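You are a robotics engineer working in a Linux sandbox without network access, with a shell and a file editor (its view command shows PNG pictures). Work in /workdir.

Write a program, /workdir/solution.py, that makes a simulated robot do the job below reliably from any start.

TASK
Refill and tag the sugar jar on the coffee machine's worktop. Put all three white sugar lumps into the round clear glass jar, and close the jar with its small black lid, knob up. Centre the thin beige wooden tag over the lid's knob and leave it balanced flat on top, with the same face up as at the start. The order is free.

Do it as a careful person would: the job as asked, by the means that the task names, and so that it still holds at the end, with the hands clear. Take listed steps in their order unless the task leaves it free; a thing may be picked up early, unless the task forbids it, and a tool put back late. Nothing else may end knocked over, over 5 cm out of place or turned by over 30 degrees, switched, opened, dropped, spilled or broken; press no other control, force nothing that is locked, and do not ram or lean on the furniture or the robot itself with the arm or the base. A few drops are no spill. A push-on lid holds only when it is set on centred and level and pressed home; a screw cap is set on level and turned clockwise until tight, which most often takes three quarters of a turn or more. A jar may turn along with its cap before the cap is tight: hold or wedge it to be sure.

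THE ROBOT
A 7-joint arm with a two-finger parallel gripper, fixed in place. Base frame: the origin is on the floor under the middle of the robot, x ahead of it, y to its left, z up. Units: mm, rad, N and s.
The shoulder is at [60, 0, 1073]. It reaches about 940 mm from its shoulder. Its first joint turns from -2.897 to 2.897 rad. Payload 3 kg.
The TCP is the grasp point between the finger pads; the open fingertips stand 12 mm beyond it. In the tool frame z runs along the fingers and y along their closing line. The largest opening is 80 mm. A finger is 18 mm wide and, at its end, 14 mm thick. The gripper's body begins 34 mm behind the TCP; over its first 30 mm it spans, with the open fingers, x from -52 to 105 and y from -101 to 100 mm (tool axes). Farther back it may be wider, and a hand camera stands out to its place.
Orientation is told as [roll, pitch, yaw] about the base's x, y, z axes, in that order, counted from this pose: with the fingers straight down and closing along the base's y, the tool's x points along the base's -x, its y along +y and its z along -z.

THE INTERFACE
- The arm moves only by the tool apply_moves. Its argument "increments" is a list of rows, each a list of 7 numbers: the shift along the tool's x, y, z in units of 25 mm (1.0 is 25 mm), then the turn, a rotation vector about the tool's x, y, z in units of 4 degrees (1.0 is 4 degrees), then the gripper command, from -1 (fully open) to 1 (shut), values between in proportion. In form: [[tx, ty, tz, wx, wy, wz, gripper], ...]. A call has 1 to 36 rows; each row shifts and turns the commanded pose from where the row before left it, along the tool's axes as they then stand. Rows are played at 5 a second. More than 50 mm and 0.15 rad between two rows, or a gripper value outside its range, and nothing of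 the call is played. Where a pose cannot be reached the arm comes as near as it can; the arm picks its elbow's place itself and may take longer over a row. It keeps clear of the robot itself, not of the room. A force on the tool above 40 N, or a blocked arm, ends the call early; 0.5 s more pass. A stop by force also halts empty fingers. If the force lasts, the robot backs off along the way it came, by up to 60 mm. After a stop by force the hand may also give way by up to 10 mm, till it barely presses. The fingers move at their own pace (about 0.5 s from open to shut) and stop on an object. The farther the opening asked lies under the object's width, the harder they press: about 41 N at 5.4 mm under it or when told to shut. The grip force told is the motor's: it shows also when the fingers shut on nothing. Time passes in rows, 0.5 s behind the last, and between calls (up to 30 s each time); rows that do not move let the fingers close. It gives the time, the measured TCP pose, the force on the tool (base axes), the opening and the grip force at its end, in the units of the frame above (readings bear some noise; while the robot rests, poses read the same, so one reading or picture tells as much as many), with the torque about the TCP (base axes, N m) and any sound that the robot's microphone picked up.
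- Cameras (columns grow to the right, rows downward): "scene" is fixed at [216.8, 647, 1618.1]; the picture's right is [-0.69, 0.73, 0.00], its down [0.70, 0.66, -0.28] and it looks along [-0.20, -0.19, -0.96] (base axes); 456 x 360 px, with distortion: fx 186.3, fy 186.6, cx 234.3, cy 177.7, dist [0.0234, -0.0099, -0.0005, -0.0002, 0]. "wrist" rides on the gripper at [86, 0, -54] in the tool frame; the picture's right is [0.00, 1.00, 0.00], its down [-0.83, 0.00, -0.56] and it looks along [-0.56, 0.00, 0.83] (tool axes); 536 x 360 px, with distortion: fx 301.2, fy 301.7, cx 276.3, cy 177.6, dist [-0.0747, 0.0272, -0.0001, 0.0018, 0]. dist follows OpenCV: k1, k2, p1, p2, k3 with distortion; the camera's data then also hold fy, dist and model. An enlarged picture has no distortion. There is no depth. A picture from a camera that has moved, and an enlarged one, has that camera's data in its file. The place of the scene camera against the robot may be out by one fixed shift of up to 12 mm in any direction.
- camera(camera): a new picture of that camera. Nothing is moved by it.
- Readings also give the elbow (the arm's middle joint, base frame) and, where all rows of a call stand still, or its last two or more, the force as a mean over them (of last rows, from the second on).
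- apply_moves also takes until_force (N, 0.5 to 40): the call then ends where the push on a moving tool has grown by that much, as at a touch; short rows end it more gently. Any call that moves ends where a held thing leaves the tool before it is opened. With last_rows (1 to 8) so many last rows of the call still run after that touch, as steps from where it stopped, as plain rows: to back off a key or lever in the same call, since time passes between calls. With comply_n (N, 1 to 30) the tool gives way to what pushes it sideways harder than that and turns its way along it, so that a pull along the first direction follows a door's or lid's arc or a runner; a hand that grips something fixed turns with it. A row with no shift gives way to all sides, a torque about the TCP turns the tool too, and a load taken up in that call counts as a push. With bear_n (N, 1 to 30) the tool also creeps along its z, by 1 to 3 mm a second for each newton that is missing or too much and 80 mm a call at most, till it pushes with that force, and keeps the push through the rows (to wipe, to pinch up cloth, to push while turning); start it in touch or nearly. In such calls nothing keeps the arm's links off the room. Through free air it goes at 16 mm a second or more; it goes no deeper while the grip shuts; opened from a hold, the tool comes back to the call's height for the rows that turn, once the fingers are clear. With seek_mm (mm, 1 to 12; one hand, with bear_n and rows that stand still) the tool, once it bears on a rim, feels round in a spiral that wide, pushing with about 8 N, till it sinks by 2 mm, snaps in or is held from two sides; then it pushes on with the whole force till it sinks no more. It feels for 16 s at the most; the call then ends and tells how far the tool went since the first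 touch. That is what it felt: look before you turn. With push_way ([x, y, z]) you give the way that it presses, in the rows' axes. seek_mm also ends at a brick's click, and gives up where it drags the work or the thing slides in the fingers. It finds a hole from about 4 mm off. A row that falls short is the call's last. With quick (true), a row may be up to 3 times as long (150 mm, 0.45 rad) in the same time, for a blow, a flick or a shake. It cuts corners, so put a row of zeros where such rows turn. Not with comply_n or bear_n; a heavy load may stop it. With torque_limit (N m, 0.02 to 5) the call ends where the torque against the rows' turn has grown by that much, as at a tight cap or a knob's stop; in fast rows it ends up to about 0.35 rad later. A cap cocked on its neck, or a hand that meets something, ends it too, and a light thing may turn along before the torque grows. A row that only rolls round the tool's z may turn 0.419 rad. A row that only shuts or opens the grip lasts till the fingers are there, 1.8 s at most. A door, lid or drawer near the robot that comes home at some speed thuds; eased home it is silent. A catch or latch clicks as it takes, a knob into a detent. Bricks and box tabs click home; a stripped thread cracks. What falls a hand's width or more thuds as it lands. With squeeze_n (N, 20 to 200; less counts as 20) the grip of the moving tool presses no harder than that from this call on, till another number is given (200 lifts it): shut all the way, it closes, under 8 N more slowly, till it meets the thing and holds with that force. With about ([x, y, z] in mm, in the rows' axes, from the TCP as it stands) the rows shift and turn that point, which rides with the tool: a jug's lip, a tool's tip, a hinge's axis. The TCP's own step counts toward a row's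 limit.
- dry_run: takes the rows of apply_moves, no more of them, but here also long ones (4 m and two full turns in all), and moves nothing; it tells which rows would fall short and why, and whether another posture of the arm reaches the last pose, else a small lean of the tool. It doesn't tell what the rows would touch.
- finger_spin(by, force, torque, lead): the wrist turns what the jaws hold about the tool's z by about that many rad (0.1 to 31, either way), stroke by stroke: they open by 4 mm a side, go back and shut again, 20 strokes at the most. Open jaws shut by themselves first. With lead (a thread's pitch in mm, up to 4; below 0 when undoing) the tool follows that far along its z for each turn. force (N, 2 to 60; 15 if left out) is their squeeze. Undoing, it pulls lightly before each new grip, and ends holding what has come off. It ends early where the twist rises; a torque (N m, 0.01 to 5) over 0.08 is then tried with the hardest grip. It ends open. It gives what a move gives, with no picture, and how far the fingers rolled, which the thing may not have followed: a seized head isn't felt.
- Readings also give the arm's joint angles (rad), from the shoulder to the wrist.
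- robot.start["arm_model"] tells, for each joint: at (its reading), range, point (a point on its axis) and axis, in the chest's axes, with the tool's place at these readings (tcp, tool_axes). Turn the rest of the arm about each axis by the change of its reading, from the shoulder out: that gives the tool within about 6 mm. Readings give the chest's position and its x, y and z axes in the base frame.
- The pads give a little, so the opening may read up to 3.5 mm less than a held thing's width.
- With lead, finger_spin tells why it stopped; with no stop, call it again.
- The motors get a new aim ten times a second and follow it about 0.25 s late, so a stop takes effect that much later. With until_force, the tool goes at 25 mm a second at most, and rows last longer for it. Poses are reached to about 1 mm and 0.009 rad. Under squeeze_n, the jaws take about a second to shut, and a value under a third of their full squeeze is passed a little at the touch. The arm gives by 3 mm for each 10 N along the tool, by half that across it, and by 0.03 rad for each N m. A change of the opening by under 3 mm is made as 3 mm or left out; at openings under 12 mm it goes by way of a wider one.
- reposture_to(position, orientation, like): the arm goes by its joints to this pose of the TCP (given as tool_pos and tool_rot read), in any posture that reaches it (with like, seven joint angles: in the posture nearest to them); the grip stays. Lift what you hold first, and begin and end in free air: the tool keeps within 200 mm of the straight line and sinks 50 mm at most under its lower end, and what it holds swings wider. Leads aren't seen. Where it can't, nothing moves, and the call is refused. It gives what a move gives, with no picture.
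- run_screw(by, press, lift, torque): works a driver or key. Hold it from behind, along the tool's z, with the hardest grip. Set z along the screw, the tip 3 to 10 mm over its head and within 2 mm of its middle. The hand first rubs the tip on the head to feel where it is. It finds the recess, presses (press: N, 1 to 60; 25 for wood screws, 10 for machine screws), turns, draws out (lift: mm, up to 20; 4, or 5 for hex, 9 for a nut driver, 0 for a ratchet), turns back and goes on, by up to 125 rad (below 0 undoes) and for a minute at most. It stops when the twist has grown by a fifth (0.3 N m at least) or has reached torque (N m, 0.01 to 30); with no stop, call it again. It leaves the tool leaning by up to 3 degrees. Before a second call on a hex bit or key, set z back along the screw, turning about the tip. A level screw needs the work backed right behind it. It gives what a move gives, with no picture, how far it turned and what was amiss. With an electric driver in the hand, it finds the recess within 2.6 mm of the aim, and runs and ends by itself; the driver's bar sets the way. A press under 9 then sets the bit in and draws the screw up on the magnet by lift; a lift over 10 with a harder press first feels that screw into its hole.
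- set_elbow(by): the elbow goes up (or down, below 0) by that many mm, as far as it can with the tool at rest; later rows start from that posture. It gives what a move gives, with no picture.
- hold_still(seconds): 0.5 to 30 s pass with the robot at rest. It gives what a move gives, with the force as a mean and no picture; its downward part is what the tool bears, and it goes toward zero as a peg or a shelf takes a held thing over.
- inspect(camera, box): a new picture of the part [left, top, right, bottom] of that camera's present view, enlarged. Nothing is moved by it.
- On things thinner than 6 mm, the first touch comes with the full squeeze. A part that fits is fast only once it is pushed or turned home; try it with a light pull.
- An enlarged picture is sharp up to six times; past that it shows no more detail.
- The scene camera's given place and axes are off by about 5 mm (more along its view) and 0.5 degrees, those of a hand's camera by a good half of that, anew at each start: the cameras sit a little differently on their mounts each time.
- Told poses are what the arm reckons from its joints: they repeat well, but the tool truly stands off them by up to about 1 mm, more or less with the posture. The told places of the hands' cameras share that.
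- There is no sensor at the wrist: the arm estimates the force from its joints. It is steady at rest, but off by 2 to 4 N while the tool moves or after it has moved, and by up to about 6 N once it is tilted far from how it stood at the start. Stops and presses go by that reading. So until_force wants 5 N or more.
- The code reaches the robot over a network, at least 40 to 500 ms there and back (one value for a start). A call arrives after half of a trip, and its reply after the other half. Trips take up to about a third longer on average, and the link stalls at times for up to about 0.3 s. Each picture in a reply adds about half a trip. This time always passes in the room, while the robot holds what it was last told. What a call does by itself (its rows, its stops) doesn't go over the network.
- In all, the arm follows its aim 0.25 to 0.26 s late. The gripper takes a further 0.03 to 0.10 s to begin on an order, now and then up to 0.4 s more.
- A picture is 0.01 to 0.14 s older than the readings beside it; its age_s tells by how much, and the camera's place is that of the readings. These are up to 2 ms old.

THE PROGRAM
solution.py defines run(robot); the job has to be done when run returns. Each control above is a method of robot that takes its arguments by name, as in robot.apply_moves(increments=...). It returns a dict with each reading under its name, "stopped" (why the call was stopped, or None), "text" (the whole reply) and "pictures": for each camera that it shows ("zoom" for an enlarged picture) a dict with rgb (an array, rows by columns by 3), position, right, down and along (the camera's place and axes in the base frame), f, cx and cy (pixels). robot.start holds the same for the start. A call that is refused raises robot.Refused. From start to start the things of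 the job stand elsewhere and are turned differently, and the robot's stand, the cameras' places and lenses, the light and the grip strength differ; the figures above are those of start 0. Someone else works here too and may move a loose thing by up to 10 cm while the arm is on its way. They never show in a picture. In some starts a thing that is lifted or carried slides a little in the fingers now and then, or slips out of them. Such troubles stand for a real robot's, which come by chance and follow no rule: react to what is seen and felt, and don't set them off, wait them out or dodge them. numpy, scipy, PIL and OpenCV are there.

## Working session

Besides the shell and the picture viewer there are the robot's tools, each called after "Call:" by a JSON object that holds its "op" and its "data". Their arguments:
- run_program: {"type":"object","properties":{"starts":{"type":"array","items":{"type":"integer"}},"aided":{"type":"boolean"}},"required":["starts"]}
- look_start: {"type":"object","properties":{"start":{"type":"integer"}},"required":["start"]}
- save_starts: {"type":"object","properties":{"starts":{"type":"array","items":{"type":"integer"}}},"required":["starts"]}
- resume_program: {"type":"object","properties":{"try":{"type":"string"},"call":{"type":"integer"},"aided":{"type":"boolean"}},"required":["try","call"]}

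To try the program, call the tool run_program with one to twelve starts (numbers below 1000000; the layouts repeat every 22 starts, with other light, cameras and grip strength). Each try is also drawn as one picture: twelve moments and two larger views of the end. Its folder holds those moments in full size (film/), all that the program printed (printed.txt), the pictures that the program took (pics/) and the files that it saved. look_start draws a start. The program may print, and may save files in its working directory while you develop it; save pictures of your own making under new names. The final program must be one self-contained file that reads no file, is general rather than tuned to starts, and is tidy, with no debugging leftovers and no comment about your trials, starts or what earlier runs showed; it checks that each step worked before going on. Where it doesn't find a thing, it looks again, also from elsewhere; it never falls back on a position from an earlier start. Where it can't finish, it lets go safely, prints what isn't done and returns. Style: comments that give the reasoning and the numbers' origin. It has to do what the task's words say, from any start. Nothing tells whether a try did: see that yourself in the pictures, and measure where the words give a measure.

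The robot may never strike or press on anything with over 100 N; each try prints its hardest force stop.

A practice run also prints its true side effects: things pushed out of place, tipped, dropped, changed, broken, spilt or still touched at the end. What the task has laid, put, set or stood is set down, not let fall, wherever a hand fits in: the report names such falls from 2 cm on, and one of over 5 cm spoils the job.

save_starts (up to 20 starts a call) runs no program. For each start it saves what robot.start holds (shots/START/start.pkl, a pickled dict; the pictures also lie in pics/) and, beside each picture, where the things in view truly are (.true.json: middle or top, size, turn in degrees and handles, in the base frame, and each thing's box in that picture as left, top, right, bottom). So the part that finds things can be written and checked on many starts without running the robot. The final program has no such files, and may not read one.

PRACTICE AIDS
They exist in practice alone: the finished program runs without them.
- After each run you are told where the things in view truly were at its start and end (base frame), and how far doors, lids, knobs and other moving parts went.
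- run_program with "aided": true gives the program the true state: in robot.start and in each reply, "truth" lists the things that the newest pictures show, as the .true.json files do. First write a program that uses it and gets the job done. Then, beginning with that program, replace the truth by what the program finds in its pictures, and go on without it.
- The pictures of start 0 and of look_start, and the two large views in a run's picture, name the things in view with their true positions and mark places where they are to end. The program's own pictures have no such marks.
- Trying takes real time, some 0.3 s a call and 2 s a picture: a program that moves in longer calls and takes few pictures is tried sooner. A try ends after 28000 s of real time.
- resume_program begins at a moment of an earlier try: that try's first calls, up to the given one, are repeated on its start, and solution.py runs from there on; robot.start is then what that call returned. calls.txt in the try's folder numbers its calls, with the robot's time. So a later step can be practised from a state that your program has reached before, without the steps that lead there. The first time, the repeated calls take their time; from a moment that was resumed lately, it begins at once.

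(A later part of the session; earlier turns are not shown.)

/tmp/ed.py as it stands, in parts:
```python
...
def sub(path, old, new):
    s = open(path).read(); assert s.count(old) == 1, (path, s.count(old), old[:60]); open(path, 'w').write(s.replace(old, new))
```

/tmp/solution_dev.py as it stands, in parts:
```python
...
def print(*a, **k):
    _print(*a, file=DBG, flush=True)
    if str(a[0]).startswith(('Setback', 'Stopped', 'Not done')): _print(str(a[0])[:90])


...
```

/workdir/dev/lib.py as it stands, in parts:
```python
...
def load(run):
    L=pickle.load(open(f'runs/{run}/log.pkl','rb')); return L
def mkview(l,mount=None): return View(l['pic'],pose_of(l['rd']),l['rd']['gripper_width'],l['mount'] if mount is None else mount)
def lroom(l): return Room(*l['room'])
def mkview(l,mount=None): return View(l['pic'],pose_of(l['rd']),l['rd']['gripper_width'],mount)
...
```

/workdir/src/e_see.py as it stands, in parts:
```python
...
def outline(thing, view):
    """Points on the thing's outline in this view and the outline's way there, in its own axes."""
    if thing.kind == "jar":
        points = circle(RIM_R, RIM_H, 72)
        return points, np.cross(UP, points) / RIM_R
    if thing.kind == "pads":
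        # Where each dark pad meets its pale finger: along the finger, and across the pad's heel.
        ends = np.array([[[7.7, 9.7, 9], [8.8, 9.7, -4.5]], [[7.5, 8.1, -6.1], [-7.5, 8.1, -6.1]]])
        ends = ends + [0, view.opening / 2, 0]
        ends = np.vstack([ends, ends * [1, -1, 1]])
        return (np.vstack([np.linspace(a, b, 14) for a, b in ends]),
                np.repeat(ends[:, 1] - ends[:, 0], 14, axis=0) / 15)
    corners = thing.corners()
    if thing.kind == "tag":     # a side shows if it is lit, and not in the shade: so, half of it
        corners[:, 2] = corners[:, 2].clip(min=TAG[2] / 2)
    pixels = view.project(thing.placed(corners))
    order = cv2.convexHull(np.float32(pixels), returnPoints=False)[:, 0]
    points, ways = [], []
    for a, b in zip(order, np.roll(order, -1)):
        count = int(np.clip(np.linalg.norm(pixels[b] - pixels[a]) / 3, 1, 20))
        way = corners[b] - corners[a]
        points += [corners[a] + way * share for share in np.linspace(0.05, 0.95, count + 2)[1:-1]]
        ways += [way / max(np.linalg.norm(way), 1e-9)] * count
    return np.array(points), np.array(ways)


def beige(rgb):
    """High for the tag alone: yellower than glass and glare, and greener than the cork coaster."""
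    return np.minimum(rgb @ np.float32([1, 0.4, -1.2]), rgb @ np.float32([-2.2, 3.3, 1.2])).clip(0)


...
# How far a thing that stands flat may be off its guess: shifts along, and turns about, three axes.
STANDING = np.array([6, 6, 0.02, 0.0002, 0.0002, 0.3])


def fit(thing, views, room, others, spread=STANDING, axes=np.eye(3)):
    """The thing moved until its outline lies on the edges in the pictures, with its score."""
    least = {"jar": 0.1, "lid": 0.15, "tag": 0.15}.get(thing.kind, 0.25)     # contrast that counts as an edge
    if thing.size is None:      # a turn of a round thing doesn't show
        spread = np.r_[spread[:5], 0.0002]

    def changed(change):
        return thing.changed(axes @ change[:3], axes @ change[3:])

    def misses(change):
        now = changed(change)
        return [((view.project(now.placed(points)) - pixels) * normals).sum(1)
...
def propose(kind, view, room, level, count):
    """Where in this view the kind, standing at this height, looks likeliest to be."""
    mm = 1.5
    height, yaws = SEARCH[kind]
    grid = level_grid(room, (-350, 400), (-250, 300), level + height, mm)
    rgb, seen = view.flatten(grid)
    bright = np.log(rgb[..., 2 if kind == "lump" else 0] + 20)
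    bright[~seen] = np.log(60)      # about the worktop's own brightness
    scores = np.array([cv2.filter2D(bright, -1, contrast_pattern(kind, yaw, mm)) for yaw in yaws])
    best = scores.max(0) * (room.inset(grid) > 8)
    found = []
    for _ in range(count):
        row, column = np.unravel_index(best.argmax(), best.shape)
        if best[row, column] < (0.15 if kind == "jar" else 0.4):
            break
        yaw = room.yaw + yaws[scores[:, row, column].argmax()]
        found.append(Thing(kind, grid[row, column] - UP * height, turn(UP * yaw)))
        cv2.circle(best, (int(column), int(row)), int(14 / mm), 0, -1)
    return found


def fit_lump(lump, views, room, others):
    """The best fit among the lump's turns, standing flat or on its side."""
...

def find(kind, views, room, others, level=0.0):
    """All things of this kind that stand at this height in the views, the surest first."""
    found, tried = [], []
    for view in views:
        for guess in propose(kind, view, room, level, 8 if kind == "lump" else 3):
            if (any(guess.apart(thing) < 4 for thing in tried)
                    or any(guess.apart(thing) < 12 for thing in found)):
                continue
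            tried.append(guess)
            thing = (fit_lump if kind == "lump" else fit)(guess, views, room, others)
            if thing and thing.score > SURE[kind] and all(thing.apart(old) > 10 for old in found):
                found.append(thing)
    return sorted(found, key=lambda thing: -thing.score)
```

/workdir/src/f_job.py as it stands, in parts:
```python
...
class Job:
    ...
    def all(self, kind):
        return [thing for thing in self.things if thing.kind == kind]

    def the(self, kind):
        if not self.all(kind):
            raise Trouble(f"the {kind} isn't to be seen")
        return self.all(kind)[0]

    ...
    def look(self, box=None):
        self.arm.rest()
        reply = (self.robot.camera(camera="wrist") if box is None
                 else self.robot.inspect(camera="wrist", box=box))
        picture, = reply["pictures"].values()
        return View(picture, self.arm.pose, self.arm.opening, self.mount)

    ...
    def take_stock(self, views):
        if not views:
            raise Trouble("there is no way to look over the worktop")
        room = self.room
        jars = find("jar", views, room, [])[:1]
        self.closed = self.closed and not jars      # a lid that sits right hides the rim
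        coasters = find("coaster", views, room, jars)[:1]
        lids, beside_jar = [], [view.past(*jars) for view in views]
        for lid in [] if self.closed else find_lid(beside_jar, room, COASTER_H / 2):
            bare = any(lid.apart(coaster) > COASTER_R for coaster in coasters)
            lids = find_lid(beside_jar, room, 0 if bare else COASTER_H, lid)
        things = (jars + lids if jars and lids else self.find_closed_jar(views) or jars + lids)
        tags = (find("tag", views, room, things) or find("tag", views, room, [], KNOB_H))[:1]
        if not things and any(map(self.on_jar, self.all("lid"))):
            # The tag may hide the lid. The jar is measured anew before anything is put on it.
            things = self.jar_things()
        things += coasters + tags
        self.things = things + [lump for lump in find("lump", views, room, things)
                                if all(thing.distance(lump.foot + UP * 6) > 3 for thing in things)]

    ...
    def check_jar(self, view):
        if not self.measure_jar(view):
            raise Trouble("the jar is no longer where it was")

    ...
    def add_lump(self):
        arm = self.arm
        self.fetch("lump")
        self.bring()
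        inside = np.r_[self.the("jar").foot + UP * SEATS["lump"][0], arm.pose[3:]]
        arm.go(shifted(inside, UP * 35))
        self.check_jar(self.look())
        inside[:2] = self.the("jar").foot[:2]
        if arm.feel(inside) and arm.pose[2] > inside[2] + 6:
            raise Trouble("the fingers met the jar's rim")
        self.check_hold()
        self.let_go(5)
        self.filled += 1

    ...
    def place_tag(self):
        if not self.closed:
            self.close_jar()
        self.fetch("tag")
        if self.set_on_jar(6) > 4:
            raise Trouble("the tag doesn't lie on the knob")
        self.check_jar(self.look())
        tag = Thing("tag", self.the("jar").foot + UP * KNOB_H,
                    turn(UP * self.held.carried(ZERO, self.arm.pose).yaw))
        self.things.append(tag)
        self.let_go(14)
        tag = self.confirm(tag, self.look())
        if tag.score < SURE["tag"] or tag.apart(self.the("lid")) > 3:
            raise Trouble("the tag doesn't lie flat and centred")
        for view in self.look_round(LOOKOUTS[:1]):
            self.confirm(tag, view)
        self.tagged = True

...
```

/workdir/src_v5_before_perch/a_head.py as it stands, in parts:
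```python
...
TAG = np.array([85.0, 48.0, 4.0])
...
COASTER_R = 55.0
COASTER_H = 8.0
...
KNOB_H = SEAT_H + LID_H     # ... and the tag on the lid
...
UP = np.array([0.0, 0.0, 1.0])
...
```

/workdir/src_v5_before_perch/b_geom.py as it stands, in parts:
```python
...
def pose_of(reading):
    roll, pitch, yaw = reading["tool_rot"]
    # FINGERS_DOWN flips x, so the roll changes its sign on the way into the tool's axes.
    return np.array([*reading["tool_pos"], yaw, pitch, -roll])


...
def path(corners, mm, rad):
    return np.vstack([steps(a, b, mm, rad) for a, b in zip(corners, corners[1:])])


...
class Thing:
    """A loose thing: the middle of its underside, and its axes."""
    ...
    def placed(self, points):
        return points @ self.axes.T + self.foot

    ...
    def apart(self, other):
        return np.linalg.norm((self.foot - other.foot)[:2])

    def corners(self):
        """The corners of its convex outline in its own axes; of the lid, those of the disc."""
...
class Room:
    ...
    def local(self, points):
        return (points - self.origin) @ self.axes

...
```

```bash
cd /workdir && cat > /tmp/e6.py <<'E'
exec(open('/tmp/ed.py').read())
F='src/e_see.py'
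sub(F,'''    if thing.kind == "tag":     # a side shows if it is lit, and not in the shade: so, half of it
        corners[:, 2] = corners[:, 2].clip(min=TAG[2] / 2)
''','')
sub(F,'''    least = {"jar": 0.1, "lid": 0.15, "tag": 0.15}.get(thing.kind, 0.25)     # contrast that counts as an edge
''','''    # The contrast that counts as an edge.
    least = {"jar": 0.1, "lid": 0.15, "tag": 0.15}.get(thing.kind, 0.25)
''')
sub(F,'''STANDING = np.array([6, 6, 0.02, 0.0002, 0.0002, 0.3])
''','''STANDING = np.array([6, 6, 0.02, 0.0002, 0.0002, 0.3])
LEANING = np.array([6, 6, 4, 0.1, 0.1, 0.3])    # the same for a tag on or against the coaster
''')
sub(F,'''    bright = np.log(rgb[..., 2 if kind == "lump" else 0] + 20)
''','''    bright = np.log((beige(rgb) if kind == "tag" else rgb[..., 2 if kind == "lump" else 0]) + 20)
''')
sub(F,'''def find(kind, views, room, others, level=0.0):''','''def find(kind, views, room, others, level=0.0, spread=STANDING):''')
sub(F,'''            thing = (fit_lump if kind == "lump" else fit)(guess, views, room, others)
''','''            thing = (fit_lump(guess, views, room, others) if kind == "lump"
                     else fit(guess, views, room, others, spread))
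''')
open(F,'a').write('') 
s=open(F).read().rstrip('\n')+'''


def find_tag(views, room, others, coasters):
    """The tag, as a list: flat on the worktop, on or against the coaster, or on the knob."""
    tags = find("tag", views, room, others)[:1]
    if not tags or any(coaster.apart(tags[0]) < COASTER_R + TAG[0] / 2 for coaster in coasters):
        tags = find("tag", views, room, others, COASTER_H / 2, LEANING) or tags
    return (tags or find("tag", views, room, [], KNOB_H))[:1]


'''
open(F,'w').write(s)
F='src/f_job.py'
sub(F,'''        tags = (find("tag", views, room, things) or find("tag", views, room, [], KNOB_H))[:1]
''','''        tags = find_tag(views, room, things, coasters)
''')
sub(F,'''        self.check_jar(self.look())
        tag = Thing("tag", self.the("jar").foot''','''        tag = Thing("tag", self.the("jar").foot''')
E
python3 /tmp/e6.py; python3 dev/t39.py; cat > dev/t42.py <<'E'
# find_tag over all logged survey triples
import sys; A=sys.argv[1:]; sys.argv=sys.argv[:1]
exec(open('dev/lib.py').read())
import os
for d in sorted(sum((glob.glob('runs/'+a+'*') for a in A),[])):
    if not os.path.exists(d+'/log.pkl'): continue
    L=pickle.load(open(d+'/log.pkl','rb')); mount=L[-1]['mount']; room=lroom(L[-1]); k=0
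    while k<len(L)-2:
        if all(l['tag'].startswith('look_round') and 'raise' not in l['tag'] and not l['held'] for l in L[k:k+3]) and room.local(pose_of(L[k]['rd'])[:3])[2]>350:
            V=[mkview(l,mount) for l in L[k:k+3]]; T=[t for l in L[k:k+3] for t in l['truth'] if t['name']=='wooden jar tag']
            others=[Thing(*x) for x in L[k+2]['things'] if x[0] in('jar','lid')]
            co=find('coaster',V,room,[])[:1]; f=find_tag(V,room,others,co)
            every=[round(t.score,2) for lv,sp in((0,STANDING),(4,LEANING),(KNOB_H,STANDING)) for t in find('tag',V,room,others,lv,sp) if not T or np.linalg.norm(t.foot[:2]-T[0]['centre'][:2])>25]
            print(os.path.basename(d),k,'coaster',[round(c.score,2) for c in co],'true',T and (room.local(np.array(T[0]['centre'])).round().tolist(),T[0]['tilt']),'->',f and T and ((f[0].placed(UP*2)-T[0]['centre']-UP*(room.top-915)).round(1),round(np.degrees(f[0].tilt),1),round(f[0].score,2)),'FALSE' if every else '',every or '')
            k+=3
        else: k+=1
E
python3 dev/t42.py 017 015 014
```

```text
('coaster', 'far') 11 score pct [0.98 0.99 1.   1.  ] err pct [1.   1.63 1.65] [('017_start33', 18), ('017_start25', 17)]
('coaster', 'near') 9 score pct [0.67 0.75 0.88 1.  ] err pct [1.04 1.71 1.9 ] [('017_start25', 22), ('017_start3', 24)]
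('knob', 'far') 10 score pct [0.76 0.8  0.98 1.  ] err pct [0.46 0.87 1.91] [('015_start56', 38), ('015_start49', 43)]
('knob', 'near') 22 score pct [0.94 0.96 0.99 1.  ] err pct [0.47 0.78 1.53] [('017_start36', 22), ('017_start36', 25)]
('top', 'far') 212 score pct [0.51 0.85 1.   1.  ] err pct [0.77 1.7  9.22] [('015_start65', 0), ('015_start65', 21)]
('top', 'near') 63 score pct [0.6  0.92 1.   1.  ] err pct [0.58 1.27 2.72] [('017_start3', 17), ('015_start51', 26)]
014_start28 0 coaster [np.float64(0.89)] true ([85.0, -64.0, 3.0], 0) -> (array([ 0.3, -1.3,  0. ]), np.float64(0.0), np.float64(1.0))  
014_start28 15 coaster [np.float64(0.91)] true ([85.0, -64.0, 3.0], 0) -> (array([ 0. , -1.4,  0. ]), np.float64(0.0), np.float64(1.0)) FALSE [np.float64(0.62)]
014_start28 25 coaster [np.float64(0.88)] true ([85.0, -64.0, 3.0], 0) -> (array([ 0.1, -1.3,  0. ]), np.float64(0.0), np.float64(1.0))  
014_start28 32 coaster [np.float64(0.91)] true ([85.0, -64.0, 3.0], 0) -> (array([ 0.3, -1.3,  0. ]), np.float64(0.0), np.float64(1.0))  
014_start28 38 coaster [np.float64(0.89)] true ([85.0, -64.0, 3.0], 0) -> (array([ 0.3, -1.2,  0. ]), np.float64(0.0), np.float64(1.0))  
014_start6 0 coaster [np.float64(0.92)] true ([85.0, -64.0, 2.0], 0) -> (array([ 0.4, -1.4,  0. ]), np.float64(0.0), np.float64(1.0))  
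014_start6 16 coaster [np.float64(0.91)] true ([85.0, -64.0, 2.0], 0) -> (array([ 0.3, -1.5,  0. ]), np.float64(0.0), np.float64(1.0))  
014_start6 23 coaster [np.float64(0.92)] true ([85.0, -64.0, 2.0], 0) -> (array([ 0.2, -1.3,  0. ]), np.float64(0.0), np.float64(1.0))  
014_start6 29 coaster [np.float64(0.92)] true ([85.0, -64.0, 2.0], 0) -> (array([ 0.2, -1.5,  0. ]), np.float64(0.0), np.float64(1.0))  
014_start6 33 coaster [np.float64(0.9)] true ([85.0, -64.0, 2.0], 0) -> (array([ 0.1, -1.4,  0. ]), np.float64(0.0), np.float64(1.0))  
014_start6 44 coaster [np.float64(0.89)] true ([-157.0, 13.0, 2.0], 0) -> (array([ 0.5, -1. ,  0. ]), np.float64(0.0), np.float64(1.0))  
014_start6 52 coaster [np.float64(0.99)] true ([-1.0, -124.0, 2.0], 0) -> (array([ 0.7, -1.5,  0. ]), np.float64(0.0), np.float64(1.0))  
015_start46 0 coaster [np.float64(0.89)] true ([149.0, -149.0, 2.0], 0) -> (array([-0.4, -0.4,  0. ]), np.float64(0.0), np.float64(1.0))  
015_start46 18 coaster [np.float64(0.83)] true ([149.0, -149.0, 2.0], 0) -> (array([-0.3, -0.3,  0. ]), np.float64(0.0), np.float64(1.0))  
015_start46 28 coaster [np.float64(0.85)] true ([215.0, -119.0, 2.0], 0) -> (array([-0.3, -0.3,  0. ]), np.float64(0.0), np.float64(1.0))  
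015_start49 1 coaster [np.float64(0.87)] true ([141.0, -29.0, 1.0], 0) -> (array([0.4, 0.9, 0. ]), np.float64(0.0), np.float64(1.0))  
015_start49 18 coaster [np.float64(0.89)] true ([141.0, -29.0, 1.0], 0) -> (array([0.3, 0.8, 0. ]), np.float64(0.0), np.float64(1.0))  
015_start49 28 coaster [np.float64(0.97)] true ([124.0, 33.0, 1.0], 0) -> (array([ 0. ,  1.2, -0. ]), np.float64(0.0), np.float64(1.0))  
015_start49 34 coaster [np.float64(0.97)] true ([51.0, -120.0, 1.0], 0) -> (array([-0.2,  0.5,  0. ]), np.float64(0.0), np.float64(1.0))  
015_start51 0 coaster [np.float64(0.85)] true ([218.0, -163.0, 2.0], 0) -> (array([ 0.4, -0.2,  0. ]), np.float64(0.0), np.float64(0.99))  
015_start51 17 coaster [np.float64(0.86)] true ([218.0, -163.0, 2.0], 0) -> (array([ 0.2, -0.2,  0. ]), np.float64(0.0), np.float64(0.99))  
015_start52 0 coaster [np.float64(0.81)] true ([130.0, -83.0, 1.0], 0) -> (array([1.3, 1.5, 0. ]), np.float64(0.0), np.float64(1.0))  
015_start52 18 coaster [np.float64(0.82)] true ([130.0, -83.0, 1.0], 0) -> (array([ 1.2,  1.2, -0. ]), np.float64(0.0), np.float64(1.0))  
015_start55 3 coaster [np.float64(0.87)] true ([204.0, -129.0, 1.0], 0) -> (array([ 0.1, -0.1,  0. ]), np.float64(0.0), np.float64(1.0))  
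015_start55 22 coaster [np.float64(0.86)] true ([204.0, -129.0, 1.0], 0) -> (array([0.1, 0.4, 0. ]), np.float64(0.0), np.float64(1.0))  
015_start55 27 coaster [np.float64(0.89)] true ([204.0, -129.0, 1.0], 0) -> (array([0.1, 0. , 0. ]), np.float64(0.0), np.float64(1.0))  
015_start55 37 coaster [np.float64(0.86)] true ([337.0, -221.0, -876.0], 67) -> []  
015_start55 43 coaster [np.float64(0.84)] true ([337.0, -221.0, -876.0], 67) -> []  
015_start55 49 coaster [np.float64(0.86)] true ([337.0, -221.0, -876.0], 67) -> []  
015_start55 55 coaster [np.float64(0.87)] true ([337.0, -221.0, -876.0], 67) -> []  
015_start55 61 coaster [np.float64(0.83)] true ([337.0, -221.0, -876.0], 67) -> []  
015_start55 67 coaster [np.float64(0.87)] true ([337.0, -221.0, -876.0], 67) -> []  
015_start56 0 coaster [np.float64(0.91)] true ([141.0, -18.0, 2.0], 0) -> (array([-0.1, -0. ,  0. ]), np.float64(0.0), np.float64(1.0))  
015_start56 18 coaster [np.float64(0.89)] true ([141.0, -18.0, 2.0], 0) -> (array([-0.6,  0.1,  0. ]), np.float64(0.0), np.float64(1.0))  
015_start57 3 coaster [np.float64(0.85)] true ([158.0, -153.0, 1.0], 0) -> (array([ 0.3, -0.4,  0. ]), np.float64(0.0), np.float64(1.0))  
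015_start57 22 coaster [np.float64(0.81)] true ([158.0, -153.0, 1.0], 0) -> (array([ 0.3, -0.1,  0. ]), np.float64(0.0), np.float64(1.0))  
015_start58 0 coaster [np.float64(0.77)] true ([134.0, -87.0, 2.0], 0) -> (array([-0.3,  0.1,  0. ]), np.float64(0.0), np.float64(1.0))  
015_start58 18 coaster [np.float64(0.78)] true ([134.0, -87.0, 2.0], 0) -> (array([-0.3,  0.2,  0. ]), np.float64(0.0), np.float64(1.0))  
015_start58 23 coaster [np.float64(0.82)] true ([134.0, -87.0, 2.0], 0) -> (array([-0.5,  0.1,  0. ]), np.float64(0.0), np.float64(1.0))  
015_start58 33 coaster [np.float64(0.78)] true ([-159.0, -125.0, 2.0], 0) -> (array([ 0.3, -0. ,  0. ]), np.float64(0.0), np.float64(1.0))  
015_start58 37 coaster [np.float64(0.85)] true ([-159.0, -125.0, 2.0], 0) -> (array([0.1, 0. , 0. ]), np.float64(0.0), np.float64(1.0))  
015_start58 41 coaster [np.float64(0.83)] true ([-159.0, -125.0, 2.0], 0) -> (array([ 0.2, -0. ,  0. ]), np.float64(0.0), np.float64(1.0))  
015_start58 48 coaster [np.float64(0.79)] true ([2.0, -111.0, 2.0], 0) -> (array([0.1, 0.3, 0. ]), np.float64(0.0), np.float64(1.0))  
015_start58 51 coaster [np.float64(0.81)] true ([2.0, -111.0, 2.0], 0) -> (array([0.1, 0.2, 0. ]), np.float64(0.0), np.float64(1.0))  
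015_start59 0 coaster [np.float64(0.83)] true ([138.0, -127.0, 1.0], 0) -> (array([ 0.1, -0.5,  0. ]), np.float64(0.0), np.float64(1.0))  
015_start59 17 coaster [np.float64(0.86)] true ([138.0, -127.0, 1.0], 0) -> (array([-0. , -0.6,  0. ]), np.float64(0.0), np.float64(1.0))  
015_start62 0 coaster [np.float64(0.82)] true ([41.0, -101.0, 2.0], 0) -> (array([0.5, 0.3, 0. ]), np.float64(0.0), np.float64(1.0))  
015_start62 18 coaster [np.float64(0.85)] true ([41.0, -101.0, 2.0], 0) -> (array([0.5, 0.3, 0. ]), np.float64(0.0), np.float64(1.0))  
015_start63 3 coaster [np.float64(0.89)] true ([119.0, -82.0, 2.0], 0) -> (array([0.5, 0.2, 0. ]), np.float64(0.0), np.float64(0.98))  
015_start63 21 coaster [np.float64(0.91)] true ([119.0, -82.0, 2.0], 0) -> (array([0.5, 0. , 0. ]), np.float64(0.0), np.float64(1.0))  
015_start65 0 coaster [np.float64(0.91)] true ([145.0, -19.0, 1.0], 0) -> (array([-0.1, -0.6,  0. ]), np.float64(0.0), np.float64(0.84))  
015_start65 18 coaster [np.float64(0.88)] true ([145.0, -19.0, 1.0], 0) -> (array([-0.1, -1. ,  0. ]), np.float64(0.0), np.float64(0.72))  
015_start65 29 coaster [np.float64(0.89)] true ([146.0, -90.0, 1.0], 0) -> (array([ 0.3, -0.4,  0. ]), np.float64(0.0), np.float64(0.85))  
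017_start25 3 coaster [np.float64(0.89)] true ([214.0, -141.0, 2.0], 0) -> (array([0.6, 0.5, 0. ]), np.float64(0.0), np.float64(0.99))  
017_start25 17 coaster [np.float64(0.77)] true ([246.0, -43.0, 10.0], 0) -> (array([-0.6,  0.3,  1.2]), np.float64(1.0), np.float64(1.0))  
017_start25 32 coaster [np.float64(0.71)] true ([207.0, -31.0, 8.0], 15) -> (array([-0.1,  0.5,  1.5]), np.float64(16.8), np.float64(1.0))  
017_start3 0 coaster [np.float64(0.88)] true ([217.0, -139.0, 2.0], 0) -> (array([-1.2,  1.1,  0. ]), np.float64(0.0), np.float64(1.0))  
017_start3 13 coaster [np.float64(0.81)] true ([230.0, -94.0, 2.0], 0) -> (array([-0.6,  1.1, -0. ]), np.float64(0.0), np.float64(1.0))  
017_start3 19 coaster [np.float64(0.79)] true ([248.0, -43.0, 10.0], 0) -> (array([-0.3,  1.3, -0.3]), np.float64(1.1), np.float64(1.0))  
017_start33 1 coaster [np.float64(0.93)] true ([204.0, -129.0, 2.0], 0) -> (array([ 0.3, -0.4,  0. ]), np.float64(0.0), np.float64(0.99))  
017_start33 15 coaster [np.float64(0.82)] true ([242.0, -42.0, 10.0], 0) -> (array([-0.7, -1. ,  2.1]), np.float64(1.3), np.float64(1.0)) FALSE [np.float64(0.74)]
017_start36 0 coaster [np.float64(0.75)] true ([133.0, -88.0, 2.0], 0) -> (array([0.5, 0.2, 0. ]), np.float64(0.0), np.float64(1.0))  
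017_start36 14 coaster [np.float64(0.69)] true ([223.0, -26.0, 10.0], 0) -> (array([-0.1,  0.1,  1.2]), np.float64(0.7), np.float64(1.0))  
```

```bash
cd /workdir && ./mk.sh && wc -l src/*.py solution.py && ls runs | tail -20 && cat src/a_head.py src/b_geom.py
```

```text
    47 src/a_head.py
   195 src/b_geom.py
   179 src/c_plan.py
    84 src/d_arm.py
   501 src/e_see.py
   743 src/f_job.py
  1841 solution.py
  3590 total
013_start6
014_start28
014_start6
015_start46
015_start49
015_start51
015_start52
015_start55
015_start56
015_start57
015_start58
015_start59
015_start62
015_start63
015_start65
016_start63
017_start25
017_start3
017_start33
017_start36
"""Put three sugar lumps into the glass jar, close it, and balance the wooden tag on the knob.

Everything is found with the hand camera. The brewer's drip grille tells where the brewer and the
furniture round it stand; the worktop's speckle calibrates the camera's mount and gives the
worktop's height. Every move is played through on a model of the whole arm before it is made, and
every thing is measured again just before it is taken or put down, since it may have been moved or
may have slid in the fingers.

Units are mm, rad and N. A pose is [x, y, z, yaw, pitch, roll] in the base frame: yaw turns the
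downward tool about the vertical, then pitch and roll lean it about its own y and x.
"""
import collections
import copy
import heapq
import itertools

import cv2
import numpy as np

# The things' measured sizes.
LUMP = np.array([16.0, 16.0, 12.0])
TAG = np.array([85.0, 48.0, 4.0])
JAR_H = 95.0
JAR_R = 50.0
RIM_R = 33.5            # middle of the bright rim bead ...
RIM_H = 93.2            # ... and its height
LID_R = 36.4
LID_H = 36.0            # from the plug's underside to the knob's top
PLUG_H = 6.0            # the plug sinks into the jar's mouth by its whole height
DISC_H = (5.8, 9.6)     # the lower and upper edge of the lid's disc
KNOB_R = 9.0
COASTER_R = 55.0
COASTER_H = 8.0

SEAT_H = JAR_H - PLUG_H     # where the lid stands on the jar ...
KNOB_H = SEAT_H + LID_H     # ... and the tag on the lid

TIP = 12.0              # the fingertips stand this far beyond the TCP
HOVER = 148.0           # with the TCP this high, the fingertips are above even the closed jar
USUAL_TOP = 915.0       # standard kitchen height: only the first guess for the measurement
UP = np.array([0.0, 0.0, 1.0])


class Trouble(Exception):
    """A step can't be done."""


# ---------------------------------------------------------------------------------- geometry

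def turn(vector):
    return cv2.Rodrigues(np.asarray(vector, float))[0]


def turn_vector(matrix):
    skew = np.array([matrix[2, 1] - matrix[1, 2], matrix[0, 2] - matrix[2, 0],
                     matrix[1, 0] - matrix[0, 1]]) / 2
    sine = np.linalg.norm(skew)
    return skew if sine < 1e-9 else skew / sine * np.arctan2(sine, (np.trace(matrix) - 1) / 2)


FINGERS_DOWN = np.diag([-1.0, 1.0, -1.0])


def axes_of(pose):
    """The tool's axes, as columns."""
    return turn(UP * pose[3]) @ FINGERS_DOWN @ turn([0, pose[4], 0]) @ turn([pose[5], 0, 0])


def pose_of(reading):
    roll, pitch, yaw = reading["tool_rot"]
    # FINGERS_DOWN flips x, so the roll changes its sign on the way into the tool's axes.
    return np.array([*reading["tool_pos"], yaw, pitch, -roll])


def wrap(angle, period=2 * np.pi):
    return (angle + period / 2) % period - period / 2


def shifted(pose, shift):
    return pose + np.r_[shift, 0, 0, 0]


def backed(pose, mm):
    """The pose drawn back along the fingers."""
    return shifted(pose, -axes_of(pose)[:, 2] * mm)


def steps(start, end, mm, rad):
    """Poses from start (left out) to end, at most mm and rad apart."""
    change = end - start
    count = max(np.linalg.norm(change[:3]) / mm, np.abs(change[3:]).sum() / rad, 1)
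    return np.linspace(start, end, int(np.ceil(count)) + 1)[1:]


def path(corners, mm, rad):
    return np.vstack([steps(a, b, mm, rad) for a, b in zip(corners, corners[1:])])


def circle(radius, height, count=48):
    angle = np.arange(count) * 2 * np.pi / count
    return np.column_stack([radius * np.cos(angle), radius * np.sin(angle), np.full(count, height)])


def box_distance(points, box):
    """Signed distance to the box with these ranges along the axes."""
    x, y, z = (np.abs(points[..., i] - (low + high) / 2) - (high - low) / 2
               for i, (low, high) in enumerate(box))
    return (np.sqrt(np.maximum(x, 0) ** 2 + np.maximum(y, 0) ** 2 + np.maximum(z, 0) ** 2)
            + np.minimum(np.maximum(np.maximum(x, y), z), 0))


def box_skin(x, y, z, spacing):
    """Points on the surface of the box with these ranges."""
    lines = [np.linspace(a, b, int(np.ceil(abs(b - a) / spacing)) + 1) for a, b in (x, y, z)]
    grid = np.stack(np.meshgrid(*lines, indexing="ij"), -1)
    skin = np.ones(grid.shape[:3], bool)
    skin[1:-1, 1:-1, 1:-1] = False
    return grid[skin]


class Thing:
    """A loose thing: the middle of its underside, and its axes."""

    def __init__(self, kind, foot, axes=np.eye(3), size=None):
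        self.kind = kind
        self.foot = np.array(foot, float)
        self.axes = axes
        self.size = {"lump": LUMP, "tag": TAG}.get(kind) if size is None else size
        self.score = 0.0    # the share of its outline that the pictures confirm

    @property
    def yaw(self):
        return np.arctan2(self.axes[1, 0], self.axes[0, 0])

    @property
    def tilt(self):
        return np.arccos(min(self.axes[2, 2], 1))

    def placed(self, points):
        return points @ self.axes.T + self.foot

    def changed(self, shift, rotation=(0, 0, 0)):
        return Thing(self.kind, self.foot + shift, turn(rotation) @ self.axes, self.size)

    def carried(self, old, new):
        """The thing after the hand that holds it has gone from one pose to another."""
        rotation = axes_of(new) @ axes_of(old).T
        return Thing(self.kind, new[:3] + rotation @ (self.foot - old[:3]), rotation @ self.axes,
                     self.size)

    def apart(self, other):
        return np.linalg.norm((self.foot - other.foot)[:2])

    def corners(self):
        """The corners of its convex outline in its own axes; of the lid, those of the disc."""
        if self.kind == "lid":
            return np.vstack([circle(LID_R, h, 36) for h in DISC_H])
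        if self.kind == "coaster":
            return np.vstack([circle(COASTER_R, h, 36) for h in (0, COASTER_H)])
        if self.kind == "jar":
            return np.vstack([circle(JAR_R - 8, 0), circle(JAR_R, 25), circle(JAR_R, 70),
                              circle(LID_R, JAR_H)])
        return np.array(list(itertools.product((-0.5, 0.5), (-0.5, 0.5), (0, 1)))) * self.size

    def distance(self, points):
        """Signed distance of the points from the thing."""
        local = (points - self.foot) @ self.axes
        if self.size is not None:
            return box_distance(local, self.size[:, None] * [(-0.5, 0.5), (-0.5, 0.5), (0, 1)])
        radius, height = np.hypot(local[..., 0], local[..., 1]), local[..., 2]

        def drum(r, top):
            side, end = radius - r, np.abs(height - top / 2) - top / 2
            return (np.hypot(np.maximum(side, 0), np.maximum(end, 0))
                    + np.minimum(np.maximum(side, end), 0))

        if self.kind == "coaster":
            return drum(COASTER_R, COASTER_H)
        if self.kind == "lid":
            return np.minimum(drum(LID_R, 15), drum(KNOB_R, LID_H))
        # The jar's shoulder slopes in by 30 degrees from 70 mm up.
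        return np.maximum(drum(JAR_R, JAR_H), 0.866 * (radius - JAR_R) + 0.5 * (height - 72))


class Room:
    """The fixed furniture, as measured from the middle of the drip tray's front edge:
    u runs to the right, v toward the wall and h up from the worktop."""

    WORKTOP = ((-290, 345), (-190, 430))
    TRAY = ((-68, 68), (-2, 320), (0, 23))
    BREWER = [((-62, 62), (138, 320), (0, 257)),        # column and tank
              ((-67, 67), (6, 250), (175, 257)),        # head, with the brew button
              ((-14, 14), (38, 78), (150, 175)),        # spout
              ((66, 88), (84, 116), (188, 220)),        # cup size dial
              ((-50, 50), (-10, 150), (257, 292))]      # pod lid and its handle
    AROUND = [((-290, 360), (100, 430), (468, 1400)),   # wall cupboard
              ((-180, 240), (74, 100), (468, 1400)),    # its doors, which stand ajar
              ((-80, 140), (48, 74), (468, 1400)),
              ((-28, 102), (4, 48), (498, 542)),        # their knobs
              ((195, 325), (235, 365), (0, 372)),       # water pitcher
              ((275, 320), (180, 240), (55, 245)),      # its handle
              ((345, 1100), (-270, 430), (-915, 14)),   # range
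              ((345, 1100), (-80, 430), (640, 1400)),   # its hood
              ((-420, 1100), (400, 600), (-915, 1400))]  # wall and door frame
    ALL = [TRAY] + BREWER + AROUND

    def __init__(self, origin, yaw):
        self.origin = np.array(origin, float)
        self.yaw = yaw
        self.axes = turn(UP * yaw)

    @property
    def top(self):
        return self.origin[2]

    @property
    def facing(self):
        """The tool's yaw at which the hand camera looks toward the wall."""
        return self.yaw + np.pi / 2

    def at(self, u, v, h):
        return self.origin + self.axes @ [u, v, h]

    def local(self, points):
        return (points - self.origin) @ self.axes

    def inset(self, points):
        """How far inside the worktop's edges the points lie."""
        local = self.local(points)
        (left, right), (front, back) = self.WORKTOP
        u, v = local[..., 0], local[..., 1]
        return np.minimum(np.minimum(u - left, right - u), np.minimum(v - front, back - v))

    def distance(self, points, boxes=ALL, within=np.inf):
        """How far the points are from the nearest of the boxes, up to the given distance."""
        local = self.local(points)
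        flat, boxes = local.reshape(-1, 3), np.array(boxes, float)
        near = ((boxes[..., 0] < flat.max(0) + within) & (boxes[..., 1] > flat.min(0) - within))
        gaps = [box_distance(local, box) for box in boxes[near.all(1)]]
        return np.min(gaps + [np.full(local.shape[:-1], within)], axis=0)
```

```bash
cd /workdir && cat src/c_plan.py
```

```text
# ---------------------------------------------------------------------------- the arm's model

# The hand's outline in the tool frame, measured in pictures of it.
HAND = np.vstack([
    box_skin((-21, 21), (-101, 100), (-34, -56), 14),       # body, thinner toward the fingers
    box_skin((-28, 28), (-101, 100), (-70, -112), 22),
    box_skin((-52, -30), (-16, 16), (-43, -82), 14),        # block on the side
    box_skin((72, 106), (-15, 15), (-46, -84), 19),         # camera ...
    np.linspace([35, 0, -96], [70, 0, -78], 3),             # ... and its stalk
    box_skin((-37, 37), (-91, -45), (-116, -156), 25),      # guiding grip on the wrist
    box_skin((-6, 6), (50, 106), (-90, -131), 28)])         # cable
# One finger, with y counted from its pad: 15 mm thick at the pad, 26 mm from 23 mm farther back.
FINGER = np.vstack([box_skin((-9, 9), (0, 15), (TIP, -6), 6),
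                    box_skin((-10, 10), (14, 21), (-14, -15), 7),
                    box_skin((-10, 10), (14, 26), (-23, -34), 12)])


def fingers(opening):
    one = FINGER + [0, opening / 2, 0]
    return np.vstack([one, one * [1, -1, 1]])


class Chain:
    """The arm's joints. The arm follows a line with the least joint motion, and so does this."""

    def __init__(self, start):
        model, chest = start["arm_model"], np.array(start["chest position"])
        self.home = np.array(model["at"])
        self.limits = np.array(model["range"])
        self.points = np.array(model["point"]) + chest
        self.lines = np.array(model["axis"])
        self.tcp = np.array(model["tcp"]) + chest
        self.tool_axes = np.array(model["tool_axes"]).T

    def frames(self, joints):
        """The TCP, the tool's axes, and each joint's place and axis."""
        rotation, shift, points, lines = np.eye(3), np.zeros(3), [], []
        for point, line, angle in zip(self.points, self.lines, joints - self.home):
            points.append(rotation @ point + shift)
            lines.append(rotation @ line)
            step = turn(lines[-1] * angle)
            rotation, shift = step @ rotation, step @ (shift - points[-1]) + points[-1]
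        return (rotation @ self.tcp + shift, rotation @ self.tool_axes,
                np.array(points), np.array(lines))

    def spare(self, joints):
        """The least angle left to a limit. Under 0.5 rad the elbow is all but stretched."""
        return min(*(joints - self.limits[:, 0]), *(self.limits[:, 1] - joints), joints[3] - 0.5)

    def follow(self, joints, poses):
        """The joint angles at each pose in turn, or None if they come within 0.1 rad of a limit.
        To get away from where it is already that tight, the arm may use up the rest."""
        track, spare = [], self.spare(joints)
        least = min(np.clip(spare - 0.1, 0, 0.1), spare - 0.01)
        for pose in poses:
            axes = axes_of(pose)
            for _ in range(6):
                tcp, now, points, lines = self.frames(joints)
                miss = np.r_[(pose[:3] - tcp) / 1000, turn_vector(axes @ now.T)]
                if np.linalg.norm(miss) < 0.002:
                    break
                slope = np.vstack([np.cross(lines, tcp - points).T / 1000, lines.T])
                joints = joints + slope.T @ np.linalg.solve(slope @ slope.T + 1e-4 * np.eye(6), miss)
            else:
                return None
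            if self.spare(joints) < least:
                return None
            track.append(joints)
        return track

    def balls(self, joints, pose):
        """Spheres that cover wrist and forearm (fitted to pictures): middles and radii."""
        tcp, axes, points, lines = self.frames(joints)
        wrist, forearm, across, back = points[5], lines[4], lines[5], -axes[:, 2]
        balls = [(tcp + back * d, 47) for d in (150, 178, 207, 245)]
        balls += [((tcp + back * 207 + wrist) / 2, 52), (points[3], 80)]
        balls += [(wrist - forearm * d + across * s, r) for d, s, r in (
            (0, -12, 54), (0, 35, 54), (0, 80, 57), (60, 85, 48), (120, 75, 45), (170, 40, 56),
            (220, 0, 64), (280, 0, 64))]
        return (np.array([b for b, _ in balls]) + pose[:3] - tcp, np.array([r for _, r in balls]))


class Planner:
    """Plays moves through on the model and tells how near they come to anything."""

    TIGHT = 6.0     # the least gap at a grasp: the error of the room's place and of the model
    ROOMY = 20.0    # kept free on the way, where start and goal allow it

    def __init__(self, chain, room, things, opening, load=None):
        self.chain, self.room, self.things = chain, room, things
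        self.fingers = fingers(opening)
        self.outline = np.vstack([HAND, self.fingers] + ([] if load is None else [load]))

    def hand_gap(self, pose):
        points = self.outline @ axes_of(pose).T + pose[:3]
        gaps = self.room.distance(points, within=30.0)
        # The camera measures close by where the fingers go and where loose things stand,
        # so 4 mm less will do for those.
        gaps[len(HAND):] += 4
        for thing in self.things:
            if thing.distance(points.mean(0)) < 200:
                gaps = np.minimum(gaps, thing.distance(points) + 4)
        return min(gaps.min(), points[:len(HAND), 2].min() - self.room.top)

    def arm_gap(self, joints, pose):
        middles, radii = self.chain.balls(joints, pose)
        gaps = [self.room.distance(middles, within=110.0), middles[:, 2] - self.room.top]
        gaps += [thing.distance(middles) for thing in self.things]
        # The links' places are known less well than the hand's.
        return (np.min(gaps, axis=0) - radii).min() - 2

    def clear(self, joints, poses, wanted=TIGHT):
        """The last joint angles, if the arm follows the poses with the wanted gaps; else None."""
        wanted = np.broadcast_to(wanted, len(poses))
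        if any(self.hand_gap(p) < w for p, w in zip(poses[::-1], wanted[::-1])):
            return None
        track = self.chain.follow(joints, poses)
        if track is None or any(self.arm_gap(q, p) < w for q, p, w in zip(track, poses, wanted)):
            return None
        return track[-1]

    def arrivals(self, joints, start, goal):
        """The goal, with its yaw counted on from the start's each way that the wrist can turn,
        and about the joint angles with which the arm would get there."""
        # The last joint takes up the change of yaw, less the arm's swing about the shoulder.
        x0, y0, _ = start[:3] - self.chain.points[0]
        x1, y1, _ = goal[:3] - self.chain.points[0]
        swing = wrap(np.arctan2(y1, x1) - np.arctan2(y0, x0))
        low, high = self.chain.limits[6]
        short = wrap(goal[3] - start[3])
        for spin in (short, short - np.copysign(2 * np.pi, short)):
            if low - 0.5 < joints[6] + swing - spin < high + 0.5:
                end = np.r_[goal[:3], start[3] + spin, goal[4:]]
                via = np.r_[self.room.at(0, -180, 200), start[3] + spin / 2, 0, 0]
                track = (self.chain.follow(joints, steps(start, end, 60, 0.4))
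                         or self.chain.follow(joints, path([start, via, end], 60, 0.4)))
                if track:
                    yield end, track[-1]

    def ways_out(self, pose):
        """Ways from the pose: back along the fingers, then upright to the air before the brewer."""
        ways = [[]]
        height = self.room.local(pose[:3])[2]
        for rise in {max(h - height, 0) for h in (HOVER, 200)}:
            lifted = [backed(pose, rise / -axes_of(pose)[2, 2])] if rise > 2 else []
            ways += [lifted] if lifted else []
            last = ([pose] + lifted)[-1]
            u, v, h = self.room.local(last[:3])
            ways += [lifted + [np.r_[self.room.at(u, front, h), pose[3], 0, 0]]
                     for front in (-70, -130, -180) if v > front + 10]
        return ways

    def route(self, joints, start, goal, height=HOVER):
        """The shortest clear route, as (corners, joint angles at the goal), or None."""
        gap_start = min(self.hand_gap(start), self.arm_gap(joints, start))
        for end, arrival in self.arrivals(joints, start, goal):
            gap_end = min(self.hand_gap(end), self.arm_gap(arrival, end))
            if gap_end < self.TIGHT - 2:
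                continue
            routes = [np.array([start, *out, *back[::-1], end])
                      for out in self.ways_out(start) for back in self.ways_out(end)]
            routes.sort(key=lambda r: (np.linalg.norm(np.diff(r[:, :3], axis=0), axis=1) + 40).sum())
            for corners in routes:
                poses = path(corners, 20, 0.15)
                gone, left = poses[:, :3] - start[:3], poses[:, :3] - end[:3]
                # Away from either end the fingertips stay above the jar, wherever it may be now.
                lowest = np.minimum(start[2] + np.hypot(gone[:, 0], gone[:, 1]) * 0.9,
                                    end[2] + np.hypot(left[:, 0], left[:, 1]) * 0.9)
                if (poses[:, 2] + 3 < lowest.clip(max=self.room.top + height)).any():
                    continue
                # Near either end the gap need only grow from what it is there.
                wanted = np.minimum(gap_start - 2 + np.linalg.norm(gone, axis=1) / 25,
                                    gap_end - 2 + np.linalg.norm(left, axis=1) / 25)
                last = self.clear(joints, poses, wanted.clip(max=self.ROOMY))
                if last is not None:
                    return corners[1:], last
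        return None
```

```bash
cd /workdir && cat src/d_arm.py
```

```text
# ------------------------------------------------------------------------------ moving the arm

class Arm:
    """The robot's controls, in terms of poses and openings."""

    def __init__(self, robot):
        self.robot = robot
        self.reading = robot.start
        self.asked = self.opening

    @property
    def pose(self):
        return pose_of(self.reading)

    @property
    def joints(self):
        return np.array(self.reading["joint angles"])

    @property
    def opening(self):
        return self.reading["gripper_width"]

    def play(self, poses, **limits):
        """One row for each pose. Returns whether a force ended the move."""
        rows = []
        for old, new in zip([self.pose, *poses], poses):
            axes = axes_of(old)
            rows.append(np.r_[(new - old)[:3] @ axes / 25,
                              np.degrees(turn_vector(axes.T @ axes_of(new))) / 4,
                              np.clip(1 - self.asked / 40, -1, 1)].tolist())
        for first in range(0, len(rows), 36):
            self.reading = self.robot.apply_moves(increments=rows[first:first + 36], **limits)
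            stopped = self.reading["stopped"]
            if stopped and "as much as was asked" in stopped:
                return True
            if stopped:
                raise Trouble(f"the arm {stopped}")
        return False

    def near(self, pose):
        """The pose with its yaw counted the short way from the present one."""
        yaw = self.pose[3]
        return np.r_[pose[:3], yaw + wrap(pose[3] - yaw), pose[4:]]

    def sweep(self, corners, mm=30):
        """Through free air. The arm lags by over a row, so it waits two rows at each corner."""
        poses = []
        for old, new in zip([self.pose, *corners], corners):
            poses += [*steps(old, new, mm, 0.11), new, new]
        self.play(poses)
        if np.linalg.norm((self.pose - corners[-1])[:3]) > 12:
            raise Trouble("the arm fell short of its goal")

    def go(self, pose):
        """A careful straight move that ends at rest, within a fraction of a millimetre."""
        for _ in range(2):
            if self.feel(pose, 12, 5):
                raise Trouble("the hand met something on its way")
            self.rest()
            miss = np.abs(self.near(pose) - self.pose)
            if miss[:3].max() < 0.4 and miss[3:].max() < 0.004:
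                break

    def feel(self, pose, force=7, mm=3):
        """A slow straight move that ends at a touch. The force reading is up to 4 N off."""
        return self.play(list(steps(self.pose, self.near(pose), mm, 0.02)), until_force=force)

    def grip(self, opening, **limits):
        self.asked = opening
        self.play([self.pose] * (7 if opening == 0 else 4), **limits)

    def reposture(self, like):
        """The same pose, with the joints as near as can be to these angles."""
        try:
            self.reading = self.robot.reposture_to(
                position=self.reading["tool_pos"], orientation=self.reading["tool_rot"],
                like=[float(angle) for angle in like])
        except self.robot.Refused:
            print("The arm keeps its posture.")

    def rest(self):
        self.reading = self.robot.hold_still(seconds=0.5)
```

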